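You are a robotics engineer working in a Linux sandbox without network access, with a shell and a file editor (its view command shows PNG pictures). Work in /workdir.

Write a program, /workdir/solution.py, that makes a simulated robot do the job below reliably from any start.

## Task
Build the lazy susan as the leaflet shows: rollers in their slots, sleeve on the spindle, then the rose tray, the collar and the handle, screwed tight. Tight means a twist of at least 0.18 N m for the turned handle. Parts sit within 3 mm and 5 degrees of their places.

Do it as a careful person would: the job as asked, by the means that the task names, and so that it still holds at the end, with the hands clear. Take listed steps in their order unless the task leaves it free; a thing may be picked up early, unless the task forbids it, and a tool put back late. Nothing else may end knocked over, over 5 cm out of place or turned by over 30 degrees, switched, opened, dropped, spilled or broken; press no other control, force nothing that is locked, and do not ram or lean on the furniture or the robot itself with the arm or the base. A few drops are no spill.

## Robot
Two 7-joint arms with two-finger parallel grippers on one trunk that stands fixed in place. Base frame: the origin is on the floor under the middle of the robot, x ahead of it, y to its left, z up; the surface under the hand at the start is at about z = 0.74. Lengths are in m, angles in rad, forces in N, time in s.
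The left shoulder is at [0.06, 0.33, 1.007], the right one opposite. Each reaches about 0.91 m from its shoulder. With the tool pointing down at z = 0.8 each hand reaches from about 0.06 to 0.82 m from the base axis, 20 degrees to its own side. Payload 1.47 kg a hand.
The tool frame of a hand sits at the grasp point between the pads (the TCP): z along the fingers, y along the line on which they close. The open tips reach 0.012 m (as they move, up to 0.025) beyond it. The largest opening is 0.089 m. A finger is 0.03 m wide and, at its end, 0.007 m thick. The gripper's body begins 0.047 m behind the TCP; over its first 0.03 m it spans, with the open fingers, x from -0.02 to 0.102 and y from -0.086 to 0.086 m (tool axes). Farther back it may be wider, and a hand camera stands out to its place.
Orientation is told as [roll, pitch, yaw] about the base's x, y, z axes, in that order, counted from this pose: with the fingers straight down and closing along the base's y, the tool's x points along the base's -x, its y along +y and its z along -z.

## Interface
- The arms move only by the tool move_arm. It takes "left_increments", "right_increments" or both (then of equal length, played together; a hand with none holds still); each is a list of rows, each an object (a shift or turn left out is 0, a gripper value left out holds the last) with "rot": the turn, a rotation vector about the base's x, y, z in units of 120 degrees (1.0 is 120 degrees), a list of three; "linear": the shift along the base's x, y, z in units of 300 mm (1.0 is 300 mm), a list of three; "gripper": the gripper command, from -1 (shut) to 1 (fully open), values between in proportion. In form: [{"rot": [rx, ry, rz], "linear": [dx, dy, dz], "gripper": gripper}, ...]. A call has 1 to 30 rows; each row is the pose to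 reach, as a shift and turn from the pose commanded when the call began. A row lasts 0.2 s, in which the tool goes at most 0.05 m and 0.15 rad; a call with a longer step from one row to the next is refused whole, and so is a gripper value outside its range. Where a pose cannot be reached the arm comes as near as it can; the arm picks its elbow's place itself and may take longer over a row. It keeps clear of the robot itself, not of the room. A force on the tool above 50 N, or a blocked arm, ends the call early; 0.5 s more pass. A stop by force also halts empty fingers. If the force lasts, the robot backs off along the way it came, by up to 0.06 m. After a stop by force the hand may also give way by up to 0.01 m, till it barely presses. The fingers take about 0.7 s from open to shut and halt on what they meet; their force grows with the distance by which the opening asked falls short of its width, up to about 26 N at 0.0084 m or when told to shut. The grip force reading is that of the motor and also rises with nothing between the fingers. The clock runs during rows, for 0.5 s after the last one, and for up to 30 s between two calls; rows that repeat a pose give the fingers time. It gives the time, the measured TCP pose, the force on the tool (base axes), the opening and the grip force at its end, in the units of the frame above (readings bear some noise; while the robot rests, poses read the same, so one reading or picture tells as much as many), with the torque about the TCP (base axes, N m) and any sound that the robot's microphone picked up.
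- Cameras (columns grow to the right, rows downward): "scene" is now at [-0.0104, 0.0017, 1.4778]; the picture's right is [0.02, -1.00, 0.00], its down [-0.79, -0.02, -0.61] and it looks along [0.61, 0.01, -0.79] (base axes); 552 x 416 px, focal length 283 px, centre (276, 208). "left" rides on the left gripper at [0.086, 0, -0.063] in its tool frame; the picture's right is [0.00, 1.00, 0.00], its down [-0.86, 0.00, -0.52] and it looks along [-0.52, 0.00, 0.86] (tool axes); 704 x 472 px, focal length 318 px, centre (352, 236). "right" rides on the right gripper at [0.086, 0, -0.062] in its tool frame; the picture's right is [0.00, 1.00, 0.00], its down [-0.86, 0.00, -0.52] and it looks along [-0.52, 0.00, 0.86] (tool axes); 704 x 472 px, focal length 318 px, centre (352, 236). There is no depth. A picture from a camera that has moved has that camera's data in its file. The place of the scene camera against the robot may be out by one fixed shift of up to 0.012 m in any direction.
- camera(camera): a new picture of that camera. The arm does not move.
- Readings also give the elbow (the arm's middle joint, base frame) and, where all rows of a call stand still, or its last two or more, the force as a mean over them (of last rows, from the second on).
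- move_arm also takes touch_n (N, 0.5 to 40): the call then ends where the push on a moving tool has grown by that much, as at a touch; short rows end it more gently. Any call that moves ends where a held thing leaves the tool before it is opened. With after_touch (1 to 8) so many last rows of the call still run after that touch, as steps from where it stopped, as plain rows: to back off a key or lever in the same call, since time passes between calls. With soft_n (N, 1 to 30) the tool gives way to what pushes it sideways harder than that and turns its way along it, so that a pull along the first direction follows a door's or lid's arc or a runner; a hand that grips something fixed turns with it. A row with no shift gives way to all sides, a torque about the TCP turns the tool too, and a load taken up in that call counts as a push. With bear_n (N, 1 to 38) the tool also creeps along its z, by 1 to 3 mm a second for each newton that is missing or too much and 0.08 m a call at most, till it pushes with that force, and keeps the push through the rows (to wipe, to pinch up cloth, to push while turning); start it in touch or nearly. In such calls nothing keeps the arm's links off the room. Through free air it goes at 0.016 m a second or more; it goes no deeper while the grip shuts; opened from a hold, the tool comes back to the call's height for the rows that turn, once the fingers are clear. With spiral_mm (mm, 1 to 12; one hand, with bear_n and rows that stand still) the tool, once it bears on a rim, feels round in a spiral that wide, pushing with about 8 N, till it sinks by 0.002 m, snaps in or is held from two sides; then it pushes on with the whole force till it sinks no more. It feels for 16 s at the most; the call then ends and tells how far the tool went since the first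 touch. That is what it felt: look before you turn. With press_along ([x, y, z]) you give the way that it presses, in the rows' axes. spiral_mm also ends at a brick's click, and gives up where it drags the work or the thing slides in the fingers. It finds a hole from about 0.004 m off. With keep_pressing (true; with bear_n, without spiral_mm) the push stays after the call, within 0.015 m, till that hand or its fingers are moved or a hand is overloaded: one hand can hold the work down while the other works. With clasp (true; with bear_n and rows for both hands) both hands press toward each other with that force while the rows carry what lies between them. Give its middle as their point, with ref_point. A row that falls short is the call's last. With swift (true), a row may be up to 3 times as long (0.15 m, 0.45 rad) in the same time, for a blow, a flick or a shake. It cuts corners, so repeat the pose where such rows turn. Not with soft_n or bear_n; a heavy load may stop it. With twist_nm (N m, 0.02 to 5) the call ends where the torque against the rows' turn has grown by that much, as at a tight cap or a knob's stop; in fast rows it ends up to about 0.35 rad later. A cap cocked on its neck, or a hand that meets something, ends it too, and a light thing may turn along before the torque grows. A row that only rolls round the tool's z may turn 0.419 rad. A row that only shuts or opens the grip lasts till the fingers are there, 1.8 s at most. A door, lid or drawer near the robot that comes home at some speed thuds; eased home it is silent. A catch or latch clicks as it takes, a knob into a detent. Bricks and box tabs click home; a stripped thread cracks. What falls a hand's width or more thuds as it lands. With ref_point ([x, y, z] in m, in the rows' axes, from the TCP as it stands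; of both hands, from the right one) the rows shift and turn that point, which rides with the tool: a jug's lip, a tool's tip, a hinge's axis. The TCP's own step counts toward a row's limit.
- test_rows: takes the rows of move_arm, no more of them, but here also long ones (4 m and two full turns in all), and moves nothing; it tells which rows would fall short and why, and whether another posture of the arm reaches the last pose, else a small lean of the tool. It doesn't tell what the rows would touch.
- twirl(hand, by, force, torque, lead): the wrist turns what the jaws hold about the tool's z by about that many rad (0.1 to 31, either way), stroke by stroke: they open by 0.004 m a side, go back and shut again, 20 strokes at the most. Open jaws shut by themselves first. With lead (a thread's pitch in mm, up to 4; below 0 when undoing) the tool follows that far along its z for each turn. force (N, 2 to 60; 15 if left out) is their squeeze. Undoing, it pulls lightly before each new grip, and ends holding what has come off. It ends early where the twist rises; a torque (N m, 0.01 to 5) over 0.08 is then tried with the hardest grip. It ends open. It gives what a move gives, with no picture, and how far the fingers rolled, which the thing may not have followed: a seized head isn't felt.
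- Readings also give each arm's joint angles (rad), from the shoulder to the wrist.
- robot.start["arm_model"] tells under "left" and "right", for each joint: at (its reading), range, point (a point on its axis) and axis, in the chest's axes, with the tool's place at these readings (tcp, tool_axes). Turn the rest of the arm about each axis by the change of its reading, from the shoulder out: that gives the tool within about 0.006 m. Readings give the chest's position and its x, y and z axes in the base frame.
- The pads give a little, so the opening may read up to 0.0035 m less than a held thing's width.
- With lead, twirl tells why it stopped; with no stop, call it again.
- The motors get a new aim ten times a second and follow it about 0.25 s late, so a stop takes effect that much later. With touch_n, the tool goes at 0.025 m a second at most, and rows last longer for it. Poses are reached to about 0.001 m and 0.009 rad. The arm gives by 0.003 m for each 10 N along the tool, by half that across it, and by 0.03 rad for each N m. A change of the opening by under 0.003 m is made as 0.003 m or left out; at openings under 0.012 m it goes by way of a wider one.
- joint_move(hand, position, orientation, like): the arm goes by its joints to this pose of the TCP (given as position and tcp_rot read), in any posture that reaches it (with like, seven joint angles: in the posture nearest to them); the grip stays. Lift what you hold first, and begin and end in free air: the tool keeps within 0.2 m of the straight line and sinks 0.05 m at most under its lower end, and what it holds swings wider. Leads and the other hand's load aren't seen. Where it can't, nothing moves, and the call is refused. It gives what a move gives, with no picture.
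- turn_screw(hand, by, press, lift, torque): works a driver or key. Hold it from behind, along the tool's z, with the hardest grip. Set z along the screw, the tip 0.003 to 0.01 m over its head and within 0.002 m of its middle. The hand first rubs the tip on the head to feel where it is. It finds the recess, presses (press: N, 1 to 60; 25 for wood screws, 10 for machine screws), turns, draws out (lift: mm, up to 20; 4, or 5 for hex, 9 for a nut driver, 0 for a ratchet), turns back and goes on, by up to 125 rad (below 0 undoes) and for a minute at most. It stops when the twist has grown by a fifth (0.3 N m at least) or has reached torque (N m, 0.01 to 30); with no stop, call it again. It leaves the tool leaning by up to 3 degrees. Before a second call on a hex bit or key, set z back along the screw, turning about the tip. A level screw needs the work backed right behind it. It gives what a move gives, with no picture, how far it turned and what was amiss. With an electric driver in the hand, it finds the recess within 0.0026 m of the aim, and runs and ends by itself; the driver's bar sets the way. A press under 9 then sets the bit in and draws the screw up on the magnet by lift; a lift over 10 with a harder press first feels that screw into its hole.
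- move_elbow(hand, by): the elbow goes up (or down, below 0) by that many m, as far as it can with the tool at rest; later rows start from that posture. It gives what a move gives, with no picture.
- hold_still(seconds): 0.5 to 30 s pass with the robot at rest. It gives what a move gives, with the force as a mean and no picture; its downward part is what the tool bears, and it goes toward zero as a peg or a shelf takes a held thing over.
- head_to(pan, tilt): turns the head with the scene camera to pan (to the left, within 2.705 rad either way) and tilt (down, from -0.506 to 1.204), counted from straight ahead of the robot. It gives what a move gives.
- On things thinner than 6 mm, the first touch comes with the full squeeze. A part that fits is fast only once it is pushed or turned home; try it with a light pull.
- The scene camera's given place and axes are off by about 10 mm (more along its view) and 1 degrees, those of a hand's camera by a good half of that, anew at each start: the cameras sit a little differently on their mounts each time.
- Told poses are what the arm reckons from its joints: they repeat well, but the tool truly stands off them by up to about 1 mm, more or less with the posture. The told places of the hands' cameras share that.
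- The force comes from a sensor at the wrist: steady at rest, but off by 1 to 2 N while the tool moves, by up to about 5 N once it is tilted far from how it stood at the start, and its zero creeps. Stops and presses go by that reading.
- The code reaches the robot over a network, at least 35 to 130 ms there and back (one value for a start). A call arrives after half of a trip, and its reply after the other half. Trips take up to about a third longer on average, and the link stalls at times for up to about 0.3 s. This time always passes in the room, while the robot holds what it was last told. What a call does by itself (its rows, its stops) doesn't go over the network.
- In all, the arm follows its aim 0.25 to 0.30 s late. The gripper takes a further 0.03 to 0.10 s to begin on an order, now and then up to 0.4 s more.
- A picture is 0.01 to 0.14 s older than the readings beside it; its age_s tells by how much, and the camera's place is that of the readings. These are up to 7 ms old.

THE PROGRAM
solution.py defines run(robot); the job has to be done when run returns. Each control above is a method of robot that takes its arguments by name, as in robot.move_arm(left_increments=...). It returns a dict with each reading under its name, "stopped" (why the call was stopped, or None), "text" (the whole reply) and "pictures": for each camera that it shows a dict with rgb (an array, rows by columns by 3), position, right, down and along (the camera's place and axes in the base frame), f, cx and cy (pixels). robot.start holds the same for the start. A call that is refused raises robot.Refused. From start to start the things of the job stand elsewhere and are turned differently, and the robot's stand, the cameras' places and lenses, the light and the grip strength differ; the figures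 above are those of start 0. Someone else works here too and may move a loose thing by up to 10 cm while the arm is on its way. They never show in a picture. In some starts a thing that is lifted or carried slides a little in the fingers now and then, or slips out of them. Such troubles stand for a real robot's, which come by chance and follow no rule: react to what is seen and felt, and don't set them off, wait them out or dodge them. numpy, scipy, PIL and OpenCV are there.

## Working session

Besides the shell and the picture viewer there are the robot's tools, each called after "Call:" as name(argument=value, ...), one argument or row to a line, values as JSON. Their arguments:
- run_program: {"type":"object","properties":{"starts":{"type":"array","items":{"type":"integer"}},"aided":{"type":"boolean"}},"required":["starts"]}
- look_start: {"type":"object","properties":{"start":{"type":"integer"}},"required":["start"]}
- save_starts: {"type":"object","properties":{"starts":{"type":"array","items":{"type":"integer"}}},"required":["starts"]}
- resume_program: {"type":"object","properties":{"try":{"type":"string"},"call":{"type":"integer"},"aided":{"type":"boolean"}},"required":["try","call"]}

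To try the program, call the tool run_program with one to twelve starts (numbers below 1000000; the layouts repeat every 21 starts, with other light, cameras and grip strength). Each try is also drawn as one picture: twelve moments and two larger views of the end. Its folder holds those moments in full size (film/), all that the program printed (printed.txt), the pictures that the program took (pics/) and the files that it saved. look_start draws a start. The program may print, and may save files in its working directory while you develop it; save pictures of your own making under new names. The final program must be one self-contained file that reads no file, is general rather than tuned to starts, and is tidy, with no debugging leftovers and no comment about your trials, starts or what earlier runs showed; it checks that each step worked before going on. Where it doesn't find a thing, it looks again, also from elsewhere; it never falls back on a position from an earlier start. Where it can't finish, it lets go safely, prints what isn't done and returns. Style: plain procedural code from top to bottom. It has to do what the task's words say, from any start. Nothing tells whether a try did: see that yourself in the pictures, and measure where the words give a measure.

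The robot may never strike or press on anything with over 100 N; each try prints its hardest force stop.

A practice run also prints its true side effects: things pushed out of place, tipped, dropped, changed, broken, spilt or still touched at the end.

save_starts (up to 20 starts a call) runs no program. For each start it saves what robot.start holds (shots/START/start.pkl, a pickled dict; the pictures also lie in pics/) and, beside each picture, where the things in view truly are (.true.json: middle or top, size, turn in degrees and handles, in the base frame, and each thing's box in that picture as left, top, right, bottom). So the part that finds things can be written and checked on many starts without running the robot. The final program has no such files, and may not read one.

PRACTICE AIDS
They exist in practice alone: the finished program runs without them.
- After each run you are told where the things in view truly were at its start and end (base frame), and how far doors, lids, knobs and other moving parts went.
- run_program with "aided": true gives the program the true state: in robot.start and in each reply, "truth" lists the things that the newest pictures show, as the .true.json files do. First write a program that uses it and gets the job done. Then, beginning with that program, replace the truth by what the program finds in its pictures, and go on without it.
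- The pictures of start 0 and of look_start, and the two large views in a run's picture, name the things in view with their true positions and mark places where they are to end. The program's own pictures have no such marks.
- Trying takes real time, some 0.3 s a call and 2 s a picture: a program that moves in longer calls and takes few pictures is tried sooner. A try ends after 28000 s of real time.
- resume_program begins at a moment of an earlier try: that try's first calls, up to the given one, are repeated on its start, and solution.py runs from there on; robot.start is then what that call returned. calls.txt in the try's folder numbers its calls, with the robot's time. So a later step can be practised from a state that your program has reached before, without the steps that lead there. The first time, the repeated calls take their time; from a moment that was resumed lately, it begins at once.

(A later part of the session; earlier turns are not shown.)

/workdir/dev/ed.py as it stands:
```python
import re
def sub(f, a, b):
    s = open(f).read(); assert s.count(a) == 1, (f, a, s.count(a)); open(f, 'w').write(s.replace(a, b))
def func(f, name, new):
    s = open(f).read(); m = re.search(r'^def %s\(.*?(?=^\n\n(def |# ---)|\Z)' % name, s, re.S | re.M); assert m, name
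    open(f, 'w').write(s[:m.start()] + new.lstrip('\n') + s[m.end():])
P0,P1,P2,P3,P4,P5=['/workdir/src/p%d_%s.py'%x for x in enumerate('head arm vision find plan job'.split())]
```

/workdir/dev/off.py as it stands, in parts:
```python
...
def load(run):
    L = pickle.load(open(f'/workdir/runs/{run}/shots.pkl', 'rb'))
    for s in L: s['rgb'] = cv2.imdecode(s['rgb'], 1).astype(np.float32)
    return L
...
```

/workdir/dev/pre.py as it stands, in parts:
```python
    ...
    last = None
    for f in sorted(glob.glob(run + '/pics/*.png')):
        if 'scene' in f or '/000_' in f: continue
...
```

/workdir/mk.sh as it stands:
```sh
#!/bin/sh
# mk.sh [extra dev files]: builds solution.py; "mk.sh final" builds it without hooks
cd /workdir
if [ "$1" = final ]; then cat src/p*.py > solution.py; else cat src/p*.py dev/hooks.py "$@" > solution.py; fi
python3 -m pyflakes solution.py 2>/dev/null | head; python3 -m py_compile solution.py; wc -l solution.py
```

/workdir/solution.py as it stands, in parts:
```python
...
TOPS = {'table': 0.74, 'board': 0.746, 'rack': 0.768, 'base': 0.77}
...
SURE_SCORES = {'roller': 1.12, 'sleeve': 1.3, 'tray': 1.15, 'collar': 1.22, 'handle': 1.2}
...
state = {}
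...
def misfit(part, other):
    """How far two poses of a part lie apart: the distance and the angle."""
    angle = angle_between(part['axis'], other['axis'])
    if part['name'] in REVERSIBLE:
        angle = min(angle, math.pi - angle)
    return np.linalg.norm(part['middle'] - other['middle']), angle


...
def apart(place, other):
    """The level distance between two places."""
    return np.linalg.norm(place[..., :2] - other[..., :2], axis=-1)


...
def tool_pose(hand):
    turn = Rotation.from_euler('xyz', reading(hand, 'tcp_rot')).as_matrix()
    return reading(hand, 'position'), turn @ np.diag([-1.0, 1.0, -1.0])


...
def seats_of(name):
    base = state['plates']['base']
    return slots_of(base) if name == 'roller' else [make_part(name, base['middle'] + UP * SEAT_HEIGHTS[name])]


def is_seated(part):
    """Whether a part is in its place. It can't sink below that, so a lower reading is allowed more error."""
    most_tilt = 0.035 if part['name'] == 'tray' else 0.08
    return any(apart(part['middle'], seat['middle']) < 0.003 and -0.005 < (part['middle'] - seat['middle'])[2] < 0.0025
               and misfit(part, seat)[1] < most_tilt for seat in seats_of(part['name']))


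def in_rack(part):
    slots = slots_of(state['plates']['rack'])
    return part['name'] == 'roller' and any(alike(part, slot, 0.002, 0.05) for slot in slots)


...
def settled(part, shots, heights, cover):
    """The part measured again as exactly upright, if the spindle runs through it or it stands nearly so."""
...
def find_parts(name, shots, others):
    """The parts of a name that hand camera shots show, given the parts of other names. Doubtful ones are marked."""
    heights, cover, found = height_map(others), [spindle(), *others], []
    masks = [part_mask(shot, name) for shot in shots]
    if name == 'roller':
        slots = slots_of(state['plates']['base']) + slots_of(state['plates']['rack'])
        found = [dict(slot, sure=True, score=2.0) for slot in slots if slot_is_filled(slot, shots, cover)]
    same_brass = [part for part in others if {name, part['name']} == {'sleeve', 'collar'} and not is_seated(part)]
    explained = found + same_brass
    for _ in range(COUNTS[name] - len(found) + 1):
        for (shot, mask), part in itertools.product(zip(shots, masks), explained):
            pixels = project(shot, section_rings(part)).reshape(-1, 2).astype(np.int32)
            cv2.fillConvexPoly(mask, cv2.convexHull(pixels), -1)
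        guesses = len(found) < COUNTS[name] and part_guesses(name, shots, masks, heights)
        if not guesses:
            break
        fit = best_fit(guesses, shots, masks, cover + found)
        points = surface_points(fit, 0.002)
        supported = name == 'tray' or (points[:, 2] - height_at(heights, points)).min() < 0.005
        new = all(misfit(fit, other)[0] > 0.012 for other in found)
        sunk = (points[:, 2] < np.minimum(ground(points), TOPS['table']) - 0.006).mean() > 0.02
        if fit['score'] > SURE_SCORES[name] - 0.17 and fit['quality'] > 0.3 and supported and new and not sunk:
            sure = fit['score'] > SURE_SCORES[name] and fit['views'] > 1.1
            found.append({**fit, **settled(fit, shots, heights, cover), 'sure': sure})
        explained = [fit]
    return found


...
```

```bash
cd /workdir; cat > /tmp/fix3.py <<'E'
exec(open('/workdir/dev/ed.py').read())
func(P3, 'is_seated', '''
def is_seated(part):
    """Whether a part is in its place. It can't sink below that, so a lower reading is allowed more error.

    Where the base was measured lower than it is, as the other hand's camera may tell, the part may be that much higher.
    """
    most_rise = 0.0025 + max(0.0, TOPS['base'] - state['plates']['base']['middle'][2])
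    most_tilt = 0.035 if part['name'] == 'tray' else 0.08
    return any(apart(part['middle'], seat['middle']) < 0.003 and misfit(part, seat)[1] < most_tilt
               and -0.005 < (part['middle'] - seat['middle'])[2] < most_rise for seat in seats_of(part['name']))
''')
sub(P3, """            sure = fit['score'] > SURE_SCORES[name] and fit['views'] > 1.1
            found.append({**fit, **settled(fit, shots, heights, cover), 'sure': sure})
""", """            part = {**fit, **settled(fit, shots, heights, cover)}
            plain = fit['score'] > SURE_SCORES[name] or name != 'roller' and is_seated(part)
            found.append(dict(part, sure=plain and fit['views'] > 1.1))
""")
E
python3 /tmp/fix3.py; ./mk.sh final; python3 dev/lint.py | grep -v shadows; grep -n -i "debug\|trial\|start [0-9]\|todo\|print(\|open(" solution.py; OMP_NUM_THREADS=1 timeout 500 python3 dev/t9.py collar runs/020_start35 runs/020_start39
```

```text
1573 solution.py
unused globals ['run']
long []
532:    trials = np.vstack([np.zeros(size), 1e-5 * np.eye(size)])
533:    misses, pulls = np.array([errors(trial) for trial in trials]), np.array([pull(trial) for trial in trials])
682:            trial = mount + change
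683:            edges = [outline[0] + np.sign(outline[0]) * [0, wider, 0] for outline, wider in zip(outlines, trial[6:])]
684:            return np.concatenate([edge_errors(mounted(shot, trial), points, match)
1571:        print('Not done:', ', '.join(undone))
1573:        print(f"The lazy susan is built, its handle tightened with {state['twist']:.2f} N m.")
020_start35 39 collar [204. 144. -24.] t70/0 s1.15 v2 MISSED [0.573, 0.11, 0.826] t0
020_start35: 5 looks 1.5s each
020_start39 26 collar [ 0. -1. -3.] t9/0 s1.64 v1
020_start39: 5 looks 1.8s each
```

Call:
run_program(
  starts=[45,46,47,48,49,50,51,52,53,54,55,56],
  aided=false,
)

```text
start 45: the program ran to its end; ended at 667 s after 306 calls; force stops 0; side effects: none; picture: runs/021_start45/film.png
truly, at the start (base frame, m): round green base middle [0.655, 0.214, 0.794], turned -11.0 degrees; black roller middle [0.565, 0.005, 0.765], turned -180.0 degrees; black roller middle [0.63, 0.005, 0.765], turned -180.0 degrees; black roller middle [0.695, 0.005, 0.765], turned -180.0 degrees; brass sleeve middle [0.706, 0.05, 0.772], turned 15.0 degrees; rose tray middle [0.611, 0.475, 0.765], turned -3.0 degrees; brass collar middle [0.581, -0.063, 0.75], turned -72.0 degrees; turned handle middle [0.645, -0.1, 0.764], turned 137.0 degrees; lazy susan project board middle [0.65, 0.205, 0.754], turned -90.0 degrees
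truly, at the end (base frame, m): rose tray middle [0.655, 0.215, 0.801], turned -6.0 degrees; brass collar middle [0.655, 0.214, 0.826], turned -69.0 degrees; turned handle middle [0.655, 0.214, 0.861], turned -172.0 degrees
The lazy susan is built, its handle tightened with 0.30 N m.

start 46: the program ran to its end; ended at 729 s after 310 calls; force stops 0; side effects: none; picture: runs/021_start46/film.png
truly, at the start (base frame, m): round green base middle [0.573, 0.11, 0.794], turned -89.0 degrees; black roller middle [0.528, -0.091, 0.765], turned -179.0 degrees; black roller middle [0.593, -0.09, 0.765], turned -179.0 degrees; black roller middle [0.658, -0.089, 0.765], turned -179.0 degrees; brass sleeve middle [0.726, -0.062, 0.772], turned 80.0 degrees; rose tray middle [0.556, 0.358, 0.765], turned 6.0 degrees; brass collar middle [0.591, -0.185, 0.75], turned -104.0 degrees; turned handle middle [0.528, -0.289, 0.76], turned -125.0 degrees; lazy susan project board middle [0.608, 0.11, 0.754], turned -89.0 degrees
truly, at the end (base frame, m): rose tray middle [0.572, 0.108, 0.801], turned 0.0 degrees; brass collar middle [0.572, 0.109, 0.826], turned -98.0 degrees; turned handle middle [0.572, 0.109, 0.861], turned -124.0 degrees
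The lazy susan is built, its handle tightened with 0.29 N m.

start 47: the program ran to its end; ended at 748 s after 355 calls; force stops 0; side effects: none; picture: runs/021_start47/film.png
truly, at the start (base frame, m): round green base middle [0.565, 0.155, 0.794], turned -90.0 degrees; black roller middle [0.515, -0.045, 0.765], turned -180.0 degrees; black roller middle [0.58, -0.045, 0.765], turned -180.0 degrees; black roller middle [0.645, -0.045, 0.765], turned -180.0 degrees; brass sleeve middle [0.713, 0.151, 0.772], turned 68.0 degrees; rose tray middle [0.533, 0.437, 0.765], turned -178.0 degrees; brass collar middle [0.594, 0.015, 0.75], turned 89.0 degrees; turned handle middle [0.538, -0.133, 0.764], turned -168.0 degrees; lazy susan project board middle [0.6, 0.155, 0.754], turned -90.0 degrees
truly, at the end (base frame, m): rose tray middle [0.565, 0.152, 0.801], turned 179.0 degrees; brass collar middle [0.564, 0.152, 0.826], turned 46.0 degrees; turned handle middle [0.564, 0.153, 0.861], turned -25.0 degrees
The lazy susan is built, its handle tightened with 0.31 N m.

start 48: the program ran to its end; ended at 693 s after 313 calls; force stops 0; side effects: none; picture: runs/021_start48/film.png
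truly, at the start (base frame, m): round green base middle [0.576, 0.143, 0.794], turned -89.0 degrees; black roller middle [0.529, -0.057, 0.765], turned -179.0 degrees; black roller middle [0.594, -0.057, 0.765], turned -179.0 degrees; black roller middle [0.659, -0.056, 0.765], turned -179.0 degrees; brass sleeve middle [0.725, -0.087, 0.772], turned 14.0 degrees; rose tray middle [0.54, 0.419, 0.765], turned -167.0 degrees; brass collar middle [0.497, -0.008, 0.75], turned 157.0 degrees; turned handle middle [0.591, -0.207, 0.777], turned 91.0 degrees; lazy susan project board middle [0.611, 0.144, 0.754], turned -89.0 degrees
truly, at the end (base frame, m): rose tray middle [0.625, 0.11, 0.801], turned 128.0 degrees; brass collar middle [0.625, 0.111, 0.826], turned 157.0 degrees; turned handle middle [0.625, 0.111, 0.861], turned 125.0 degrees
The lazy susan is built, its handle tightened with 0.30 N m.

start 49: the program ran to its end; ended at 754 s after 347 calls; force stops 0; side effects: none; picture: runs/021_start49/film.png
truly, at the start (base frame, m): round green base middle [0.615, 0.105, 0.794], turned -90.0 degrees; black roller middle [0.565, -0.095, 0.765], turned -180.0 degrees; black roller middle [0.63, -0.095, 0.765], turned -180.0 degrees; black roller middle [0.695, -0.095, 0.765], turned -180.0 degrees; brass sleeve middle [0.769, 0.116, 0.772], turned 35.0 degrees; rose tray middle [0.557, 0.397, 0.765], turned 3.0 degrees; brass collar middle [0.653, -0.163, 0.75], turned -18.0 degrees; turned handle middle [0.592, -0.247, 0.764], turned -112.0 degrees; lazy susan project board middle [0.65, 0.105, 0.754], turned -90.0 degrees
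truly, at the end (base frame, m): rose tray middle [0.615, 0.104, 0.801], turned -54.0 degrees; brass collar middle [0.615, 0.104, 0.826], turned -87.0 degrees; turned handle middle [0.614, 0.104, 0.861], turned -41.0 degrees
The lazy susan is built, its handle tightened with 0.31 N m.

start 50: the program ran to its end; ended at 712 s after 317 calls; force stops 0; side effects: none; picture: runs/021_start50/film.png
truly, at the start (base frame, m): round green base middle [0.615, 0.105, 0.794], turned -90.0 degrees; black roller middle [0.565, -0.095, 0.765], turned -180.0 degrees; black roller middle [0.63, -0.095, 0.765], turned -180.0 degrees; black roller middle [0.695, -0.095, 0.765], turned -180.0 degrees; brass sleeve middle [0.777, -0.147, 0.772], turned -14.0 degrees; rose tray middle [0.564, 0.401, 0.765], turned -168.0 degrees; brass collar middle [0.572, -0.04, 0.75], turned -41.0 degrees; turned handle middle [0.539, -0.313, 0.755], turned -62.0 degrees; lazy susan project board middle [0.65, 0.105, 0.754], turned -90.0 degrees
truly, at the end (base frame, m): rose tray middle [0.614, 0.104, 0.801], turned 138.0 degrees; brass collar middle [0.614, 0.105, 0.826], turned 3.0 degrees; turned handle middle [0.613, 0.104, 0.861], turned 59.0 degrees
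The lazy susan is built, its handle tightened with 0.30 N m.

start 51: the program ran to its end; ended at 677 s after 312 calls; force stops 0; side effects: none; picture: runs/021_start51/film.png
truly, at the start (base frame, m): round green base middle [0.574, 0.149, 0.794], turned -90.0 degrees; black roller middle [0.524, -0.051, 0.765], turned 180.0 degrees; black roller middle [0.589, -0.051, 0.765], turned 180.0 degrees; black roller middle [0.654, -0.051, 0.765], turned 180.0 degrees; brass sleeve middle [0.659, 0.024, 0.772], turned -84.0 degrees; rose tray middle [0.598, 0.429, 0.765], turned -119.0 degrees; brass collar middle [0.568, -0.131, 0.75], turned -80.0 degrees; turned handle middle [0.542, -0.208, 0.764], turned 162.0 degrees; lazy susan project board middle [0.609, 0.149, 0.754], turned -90.0 degrees
truly, at the end (base frame, m): rose tray middle [0.573, 0.148, 0.801], turned -175.0 degrees; brass collar middle [0.573, 0.148, 0.826], turned -99.0 degrees; turned handle middle [0.573, 0.148, 0.861], turned -15.0 degrees
The lazy susan is built, its handle tightened with 0.30 N m.

start 52: the program ran to its end; ended at 733 s after 338 calls; force stops 0; side effects: none; picture: runs/021_start52/film.png
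truly, at the start (base frame, m): round green base middle [0.565, 0.255, 0.794], turned -90.0 degrees; black roller middle [0.515, 0.055, 0.765], turned 180.0 degrees; black roller middle [0.58, 0.055, 0.765], turned 180.0 degrees; black roller middle [0.645, 0.055, 0.765], turned 180.0 degrees; brass sleeve middle [0.655, 0.01, 0.772], turned 5.0 degrees; rose tray middle [0.53, 0.523, 0.765], turned 75.0 degrees; brass collar middle [0.594, -0.139, 0.749], turned -48.0 degrees; turned handle middle [0.593, -0.05, 0.764], turned -111.0 degrees; lazy susan project board middle [0.6, 0.255, 0.754], turned -90.0 degrees
truly, at the end (base frame, m): rose tray middle [0.567, 0.256, 0.801], turned 67.0 degrees; brass collar middle [0.566, 0.257, 0.826], turned 88.0 degrees; turned handle middle [0.566, 0.256, 0.861], turned -34.0 degrees
The lazy susan is built, its handle tightened with 0.33 N m.

start 53: the program ran to its end; ended at 762 s after 326 calls; force stops 0; side effects: none; picture: runs/021_start53/film.png
truly, at the start (base frame, m): round green base middle [0.667, 0.051, 0.794], turned -90.0 degrees; black roller middle [0.618, -0.149, 0.765], turned 180.0 degrees; black roller middle [0.683, -0.149, 0.765], turned 180.0 degrees; black roller middle [0.748, -0.149, 0.765], turned 180.0 degrees; brass sleeve middle [0.797, -0.222, 0.772], turned 142.0 degrees; rose tray middle [0.706, 0.35, 0.765], turned -67.0 degrees; brass collar middle [0.604, -0.342, 0.749], turned -166.0 degrees; turned handle middle [0.713, -0.223, 0.764], turned -8.0 degrees; lazy susan project board middle [0.702, 0.051, 0.754], turned -90.0 degrees
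truly, at the end (base frame, m): rose tray middle [0.665, 0.043, 0.801], turned -124.0 degrees; brass collar middle [0.665, 0.044, 0.826], turned -97.0 degrees; turned handle middle [0.665, 0.044, 0.861], turned 62.0 degrees
The lazy susan is built, its handle tightened with 0.29 N m.

start 54: the program ran to its end; ended at 704 s after 324 calls; force stops 0; side effects: none; picture: runs/021_start54/film.png
truly, at the start (base frame, m): round green base middle [0.618, 0.164, 0.794], turned -89.0 degrees; black roller middle [0.571, -0.036, 0.765], turned -179.0 degrees; black roller middle [0.636, -0.036, 0.765], turned -179.0 degrees; black roller middle [0.701, -0.035, 0.765], turned -179.0 degrees; brass sleeve middle [0.789, -0.128, 0.772], turned 135.0 degrees; rose tray middle [0.613, 0.459, 0.765], turned 62.0 degrees; brass collar middle [0.5, 0.004, 0.748], turned -61.0 degrees; turned handle middle [0.589, -0.104, 0.764], turned -62.0 degrees; lazy susan project board middle [0.653, 0.165, 0.754], turned -89.0 degrees
truly, at the end (base frame, m): rose tray middle [0.618, 0.164, 0.801], turned 59.0 degrees; brass collar middle [0.619, 0.165, 0.826], turned 5.0 degrees; turned handle middle [0.619, 0.164, 0.861], turned 59.0 degrees
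The lazy susan is built, its handle tightened with 0.31 N m.

start 55: the program ran to its end; ended at 674 s after 284 calls; force stops 0; side effects: none; picture: runs/021_start55/film.png
truly, at the start (base frame, m): round green base middle [0.599, 0.104, 0.794], turned 52.0 degrees; black roller middle [0.522, -0.056, 0.765], turned 180.0 degrees; black roller middle [0.587, -0.057, 0.765], turned 180.0 degrees; black roller middle [0.652, -0.057, 0.765], turned 180.0 degrees; brass sleeve middle [0.683, -0.136, 0.772], turned -73.0 degrees; rose tray middle [0.545, 0.438, 0.765], turned -68.0 degrees; brass collar middle [0.531, -0.151, 0.75], turned 90.0 degrees; turned handle middle [0.581, -0.207, 0.777], turned 90.0 degrees; lazy susan project board middle [0.607, 0.143, 0.754], turned -90.0 degrees
truly, at the end (base frame, m): round green base middle [0.599, 0.105, 0.794], turned 52.0 degrees; rose tray middle [0.599, 0.104, 0.801], turned -135.0 degrees; brass collar middle [0.599, 0.105, 0.826], turned 139.0 degrees; turned handle middle [0.599, 0.105, 0.861], turned 100.0 degrees
The lazy susan is built, its handle tightened with 0.29 N m.

start 56: the program ran to its end; ended at 702 s after 313 calls; force stops 0; side effects: none; picture: runs/021_start56/film.png
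truly, at the start (base frame, m): round green base middle [0.574, 0.111, 0.794], turned 10.0 degrees; black roller middle [0.516, -0.038, 0.765], turned -179.0 degrees; black roller middle [0.581, -0.036, 0.765], turned -179.0 degrees; black roller middle [0.646, -0.035, 0.765], turned -179.0 degrees; brass sleeve middle [0.725, 0.053, 0.772], turned -60.0 degrees; rose tray middle [0.509, 0.462, 0.765], turned 3.0 degrees; brass collar middle [0.538, -0.09, 0.75], turned -44.0 degrees; turned handle middle [0.538, -0.237, 0.762], turned -164.0 degrees; lazy susan project board middle [0.596, 0.164, 0.754], turned -89.0 degrees; lazy susan leaflet middle [0.872, -0.01, 0.873], turned -90.0 degrees
truly, at the end (base frame, m): rose tray middle [0.555, 0.174, 0.801], turned -4.0 degrees; brass collar middle [0.556, 0.174, 0.826], turned 32.0 degrees; turned handle middle [0.555, 0.174, 0.861], turned 54.0 degrees
The lazy susan is built, its handle tightened with 0.30 N m.
```

```bash
cd /workdir; cp solution.py solution_021.py; cmp solution.py runs/021_start56/solution.py && echo same; cat > dev/picks.py <<'E'
# picks.py runs...: a row per run of the pictures taken with the fingers set round a part; and the last bare view of the base
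import sys, glob, json, math, numpy as np, cv2
rows, pres = [], []
for run in sys.argv[1:]:
    tiles, last, looks = [], None, []
    for f in sorted(glob.glob(run + '/pics/*.png')):
        n = int(f.split('/')[-1][:3])
        if 'scene' in f or n < 40: continue
        im = cv2.imread(f); g = im.mean(2)
        if (g[400:465, 230:474] < 55).mean() > 0.15:
            t = cv2.resize(im[150:440, 232:472], (86, 104), interpolation=cv2.INTER_AREA)
            cv2.putText(t, str(n), (2, 11), 0, 0.4, (255, 255, 0), 1); tiles.append(t)
        else:
            c = np.log(im[150:330, 250:454].astype(float) + 2); red, yel = c[..., 2] - c[..., 1], c[..., 1] - c[..., 0]
            if ((red < 0.07) & (yel - red > 0.13) & (yel < 0.7) & (c[..., 1] > 3.9)).mean() > 0.3:
                last = f; j = json.load(open(f[:-3] + 'json'))
                looks.append((n, *(1000 * (np.array(j['position']) + 0.24 * (math.cos(.116) * np.array(j['along']) + math.sin(.116) * np.array(j['down']))))[:2].round().astype(int).tolist()))
    if run[-2:] in ('48', '56', '53'): print(run, looks)
    head = np.zeros((104, 34, 3), np.uint8); cv2.putText(head, run.split('start')[-1], (2, 55), 0, 0.6, (255, 255, 255), 2)
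    rows.append(np.hstack([head] + (tiles + [tiles[0] * 0] * 22)[:22]))
    im = cv2.resize(cv2.imread(last)[90:400, 172:532], (270, 232), interpolation=cv2.INTER_AREA)
    cv2.putText(im, run.split('start')[-1] + ' #' + last.split('/')[-1][:3], (5, 18), 0, 0.6, (255, 255, 255), 2); pres.append(im)
cv2.imwrite('v/picks.png', np.vstack(rows))
while len(pres) % 6: pres.append(pres[0] * 0)
cv2.imwrite('v/pre.png', np.vstack([np.hstack(pres[i:i + 6]) for i in range(0, len(pres), 6)]))
E
rm -f v/picks.png v/pre.png; python3 dev/picks.py runs/021*; grep -c twirl runs/021*/calls.txt | tr '\n' ' '
```

```text
same
runs/021_start48 [(41, 594, 49), (44, 594, 49), (91, 624, 112), (95, 623, 111), (124, 625, 111), (127, 624, 111), (156, 625, 112), (159, 625, 112), (200, 623, 112), (203, 624, 111)]
runs/021_start53 [(42, 726, -45), (95, 668, 50), (99, 669, 50), (128, 668, 51), (131, 669, 50), (161, 667, 50), (166, 668, 51), (208, 669, 50), (212, 668, 50)]
runs/021_start56 [(102, 553, 170), (105, 553, 170), (136, 553, 169), (139, 553, 169), (166, 554, 175), (170, 554, 175), (197, 554, 175), (201, 553, 175)]
runs/021_start45/calls.txt:3 runs/021_start46/calls.txt:4 runs/021_start47/calls.txt:3 runs/021_start48/calls.txt:3 runs/021_start49/calls.txt:3 runs/021_start50/calls.txt:3 runs/021_start51/calls.txt:3 runs/021_start52/calls.txt:3 runs/021_start53/calls.txt:3 runs/021_start54/calls.txt:3 runs/021_start55/calls.txt:3 runs/021_start56/calls.txt:3 
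```

View /workdir/v/pre.png

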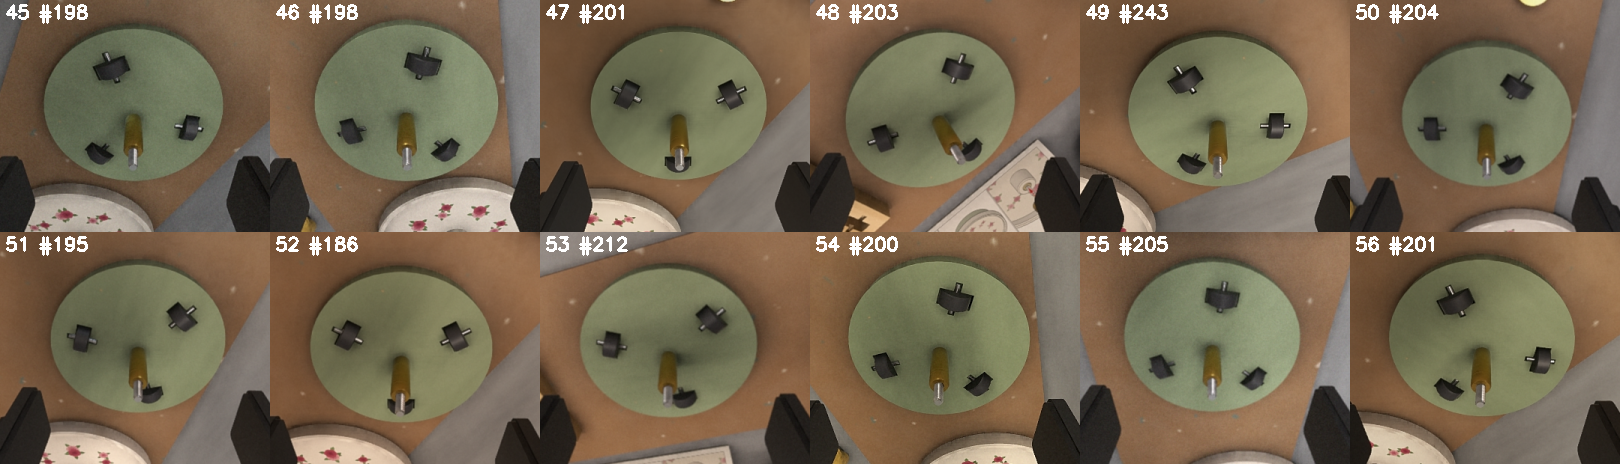

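View /workdir/v/picks.png

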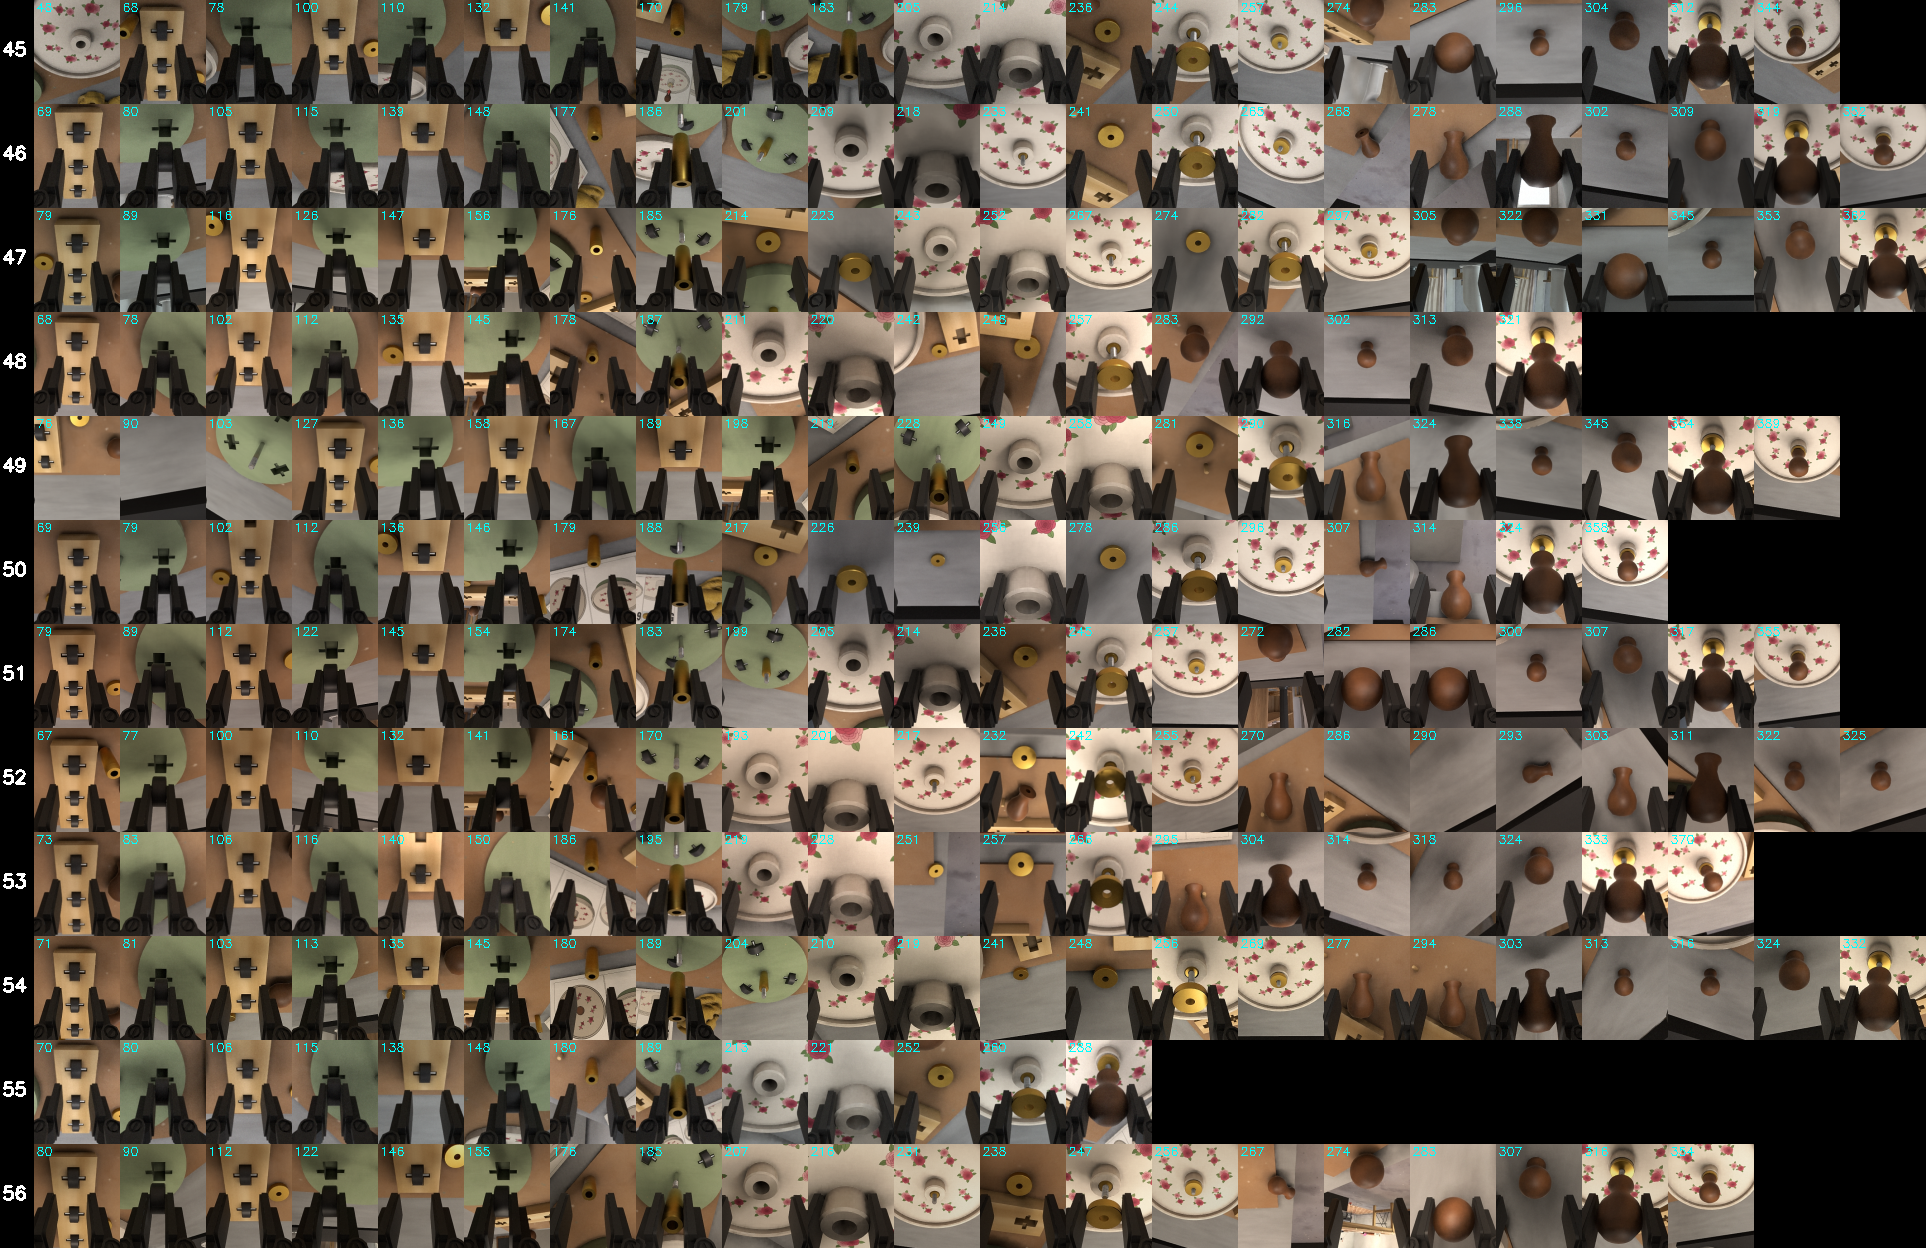

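```bash
cd /workdir && cmp solution.py solution_021.py && echo "same as tested build" && python3 -m py_compile solution.py && echo "compiles" && wc -l solution.py && grep -nE "open\(|imread|pickle|np\.load|truth|imwrite|\.save\(" solution.py; ls runs | tail -3; sed -n 1,40p solution.py
```

```text
same as tested build
compiles
1573 solution.py
021_start54
021_start55
021_start56
"""Builds the lazy susan: three rollers, the sleeve, the tray, the collar and the handle.

A pose is a pair of a place and a matrix of axes. A part is a dict of its name, its middle and its axis.
A plate (the board, the rack, the base) is a dict of its name, the middle of its top and its angle.
A shot is a picture with its camera's data. Lengths are in m unless they are said to be in mm.
"""
import itertools
import math

import cv2
import numpy as np
from scipy.ndimage import gaussian_filter1d, map_coordinates, maximum_filter1d
from scipy.spatial.transform import Rotation

HANDS = ('left', 'right')
SIDES = {'left': 1, 'right': -1}
UP = np.array([0.0, 0.0, 1.0])

# The joint angles that the arms keep to: clear of their stops, of full stretch and of a straight wrist.
JOINT_RANGE = np.array([[-2.0, -1.2, -1.0, 0.6, -2.2, 0.25, -2.85], [2.0, 1.9, 1.0, 2.75, 2.2, 2.7, 2.85]])

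# Where a hand waits, clear of the other arm's work and of the scene camera's view.
PARKS = {'left': np.array([0.24, 0.33, 1.05]), 'right': np.array([0.24, -0.38, 1.05])}

# How much wider than a part the fingers open, and how high over it they come in.
FINGER_ROOM, HOVER = 0.014, 0.1

# The gripper and its camera, in the tool's axes. How far the tips reach depends on the opening.
FULL_OPENING, WRIST_LENGTH = 0.089, 0.247
TIP_REACH = ([0.0, 0.014, 0.035, 0.06, 0.089], [0.024, 0.02414, 0.02341, 0.02003, 0.01104])
CAMERA_PLACE = np.array([0.0863, 0.0, -0.0629])
CAMERA_AXES = Rotation.from_matrix([[0, -0.8557, -0.5174], [1, 0, 0], [0, -0.5174, 0.8557]]).as_matrix()

# The workplace: the heights of its tops, their half sizes, and places counted from the middle of the board.
TOPS = {'table': 0.74, 'board': 0.746, 'rack': 0.768, 'base': 0.77}
HALF_SIZES = {'board': (0.145, 0.39), 'rack': (0.095, 0.03), 'base': (0.095,), 'tray': (0.125,)}
RACK_PLACE, PEG_PLACE = np.array([-0.02, -0.2, 0.022]), np.array([0.032, -0.3])
TABLE_FRONT, TABLE_SIDE, LEAFLET_FOOT = -0.42, 0.42, 0.165
SLOT_RADIUS, RACK_PITCH, SLOT_DEPTH, SPINDLE_HEIGHT = 0.062, 0.065, 0.003, 0.071
```

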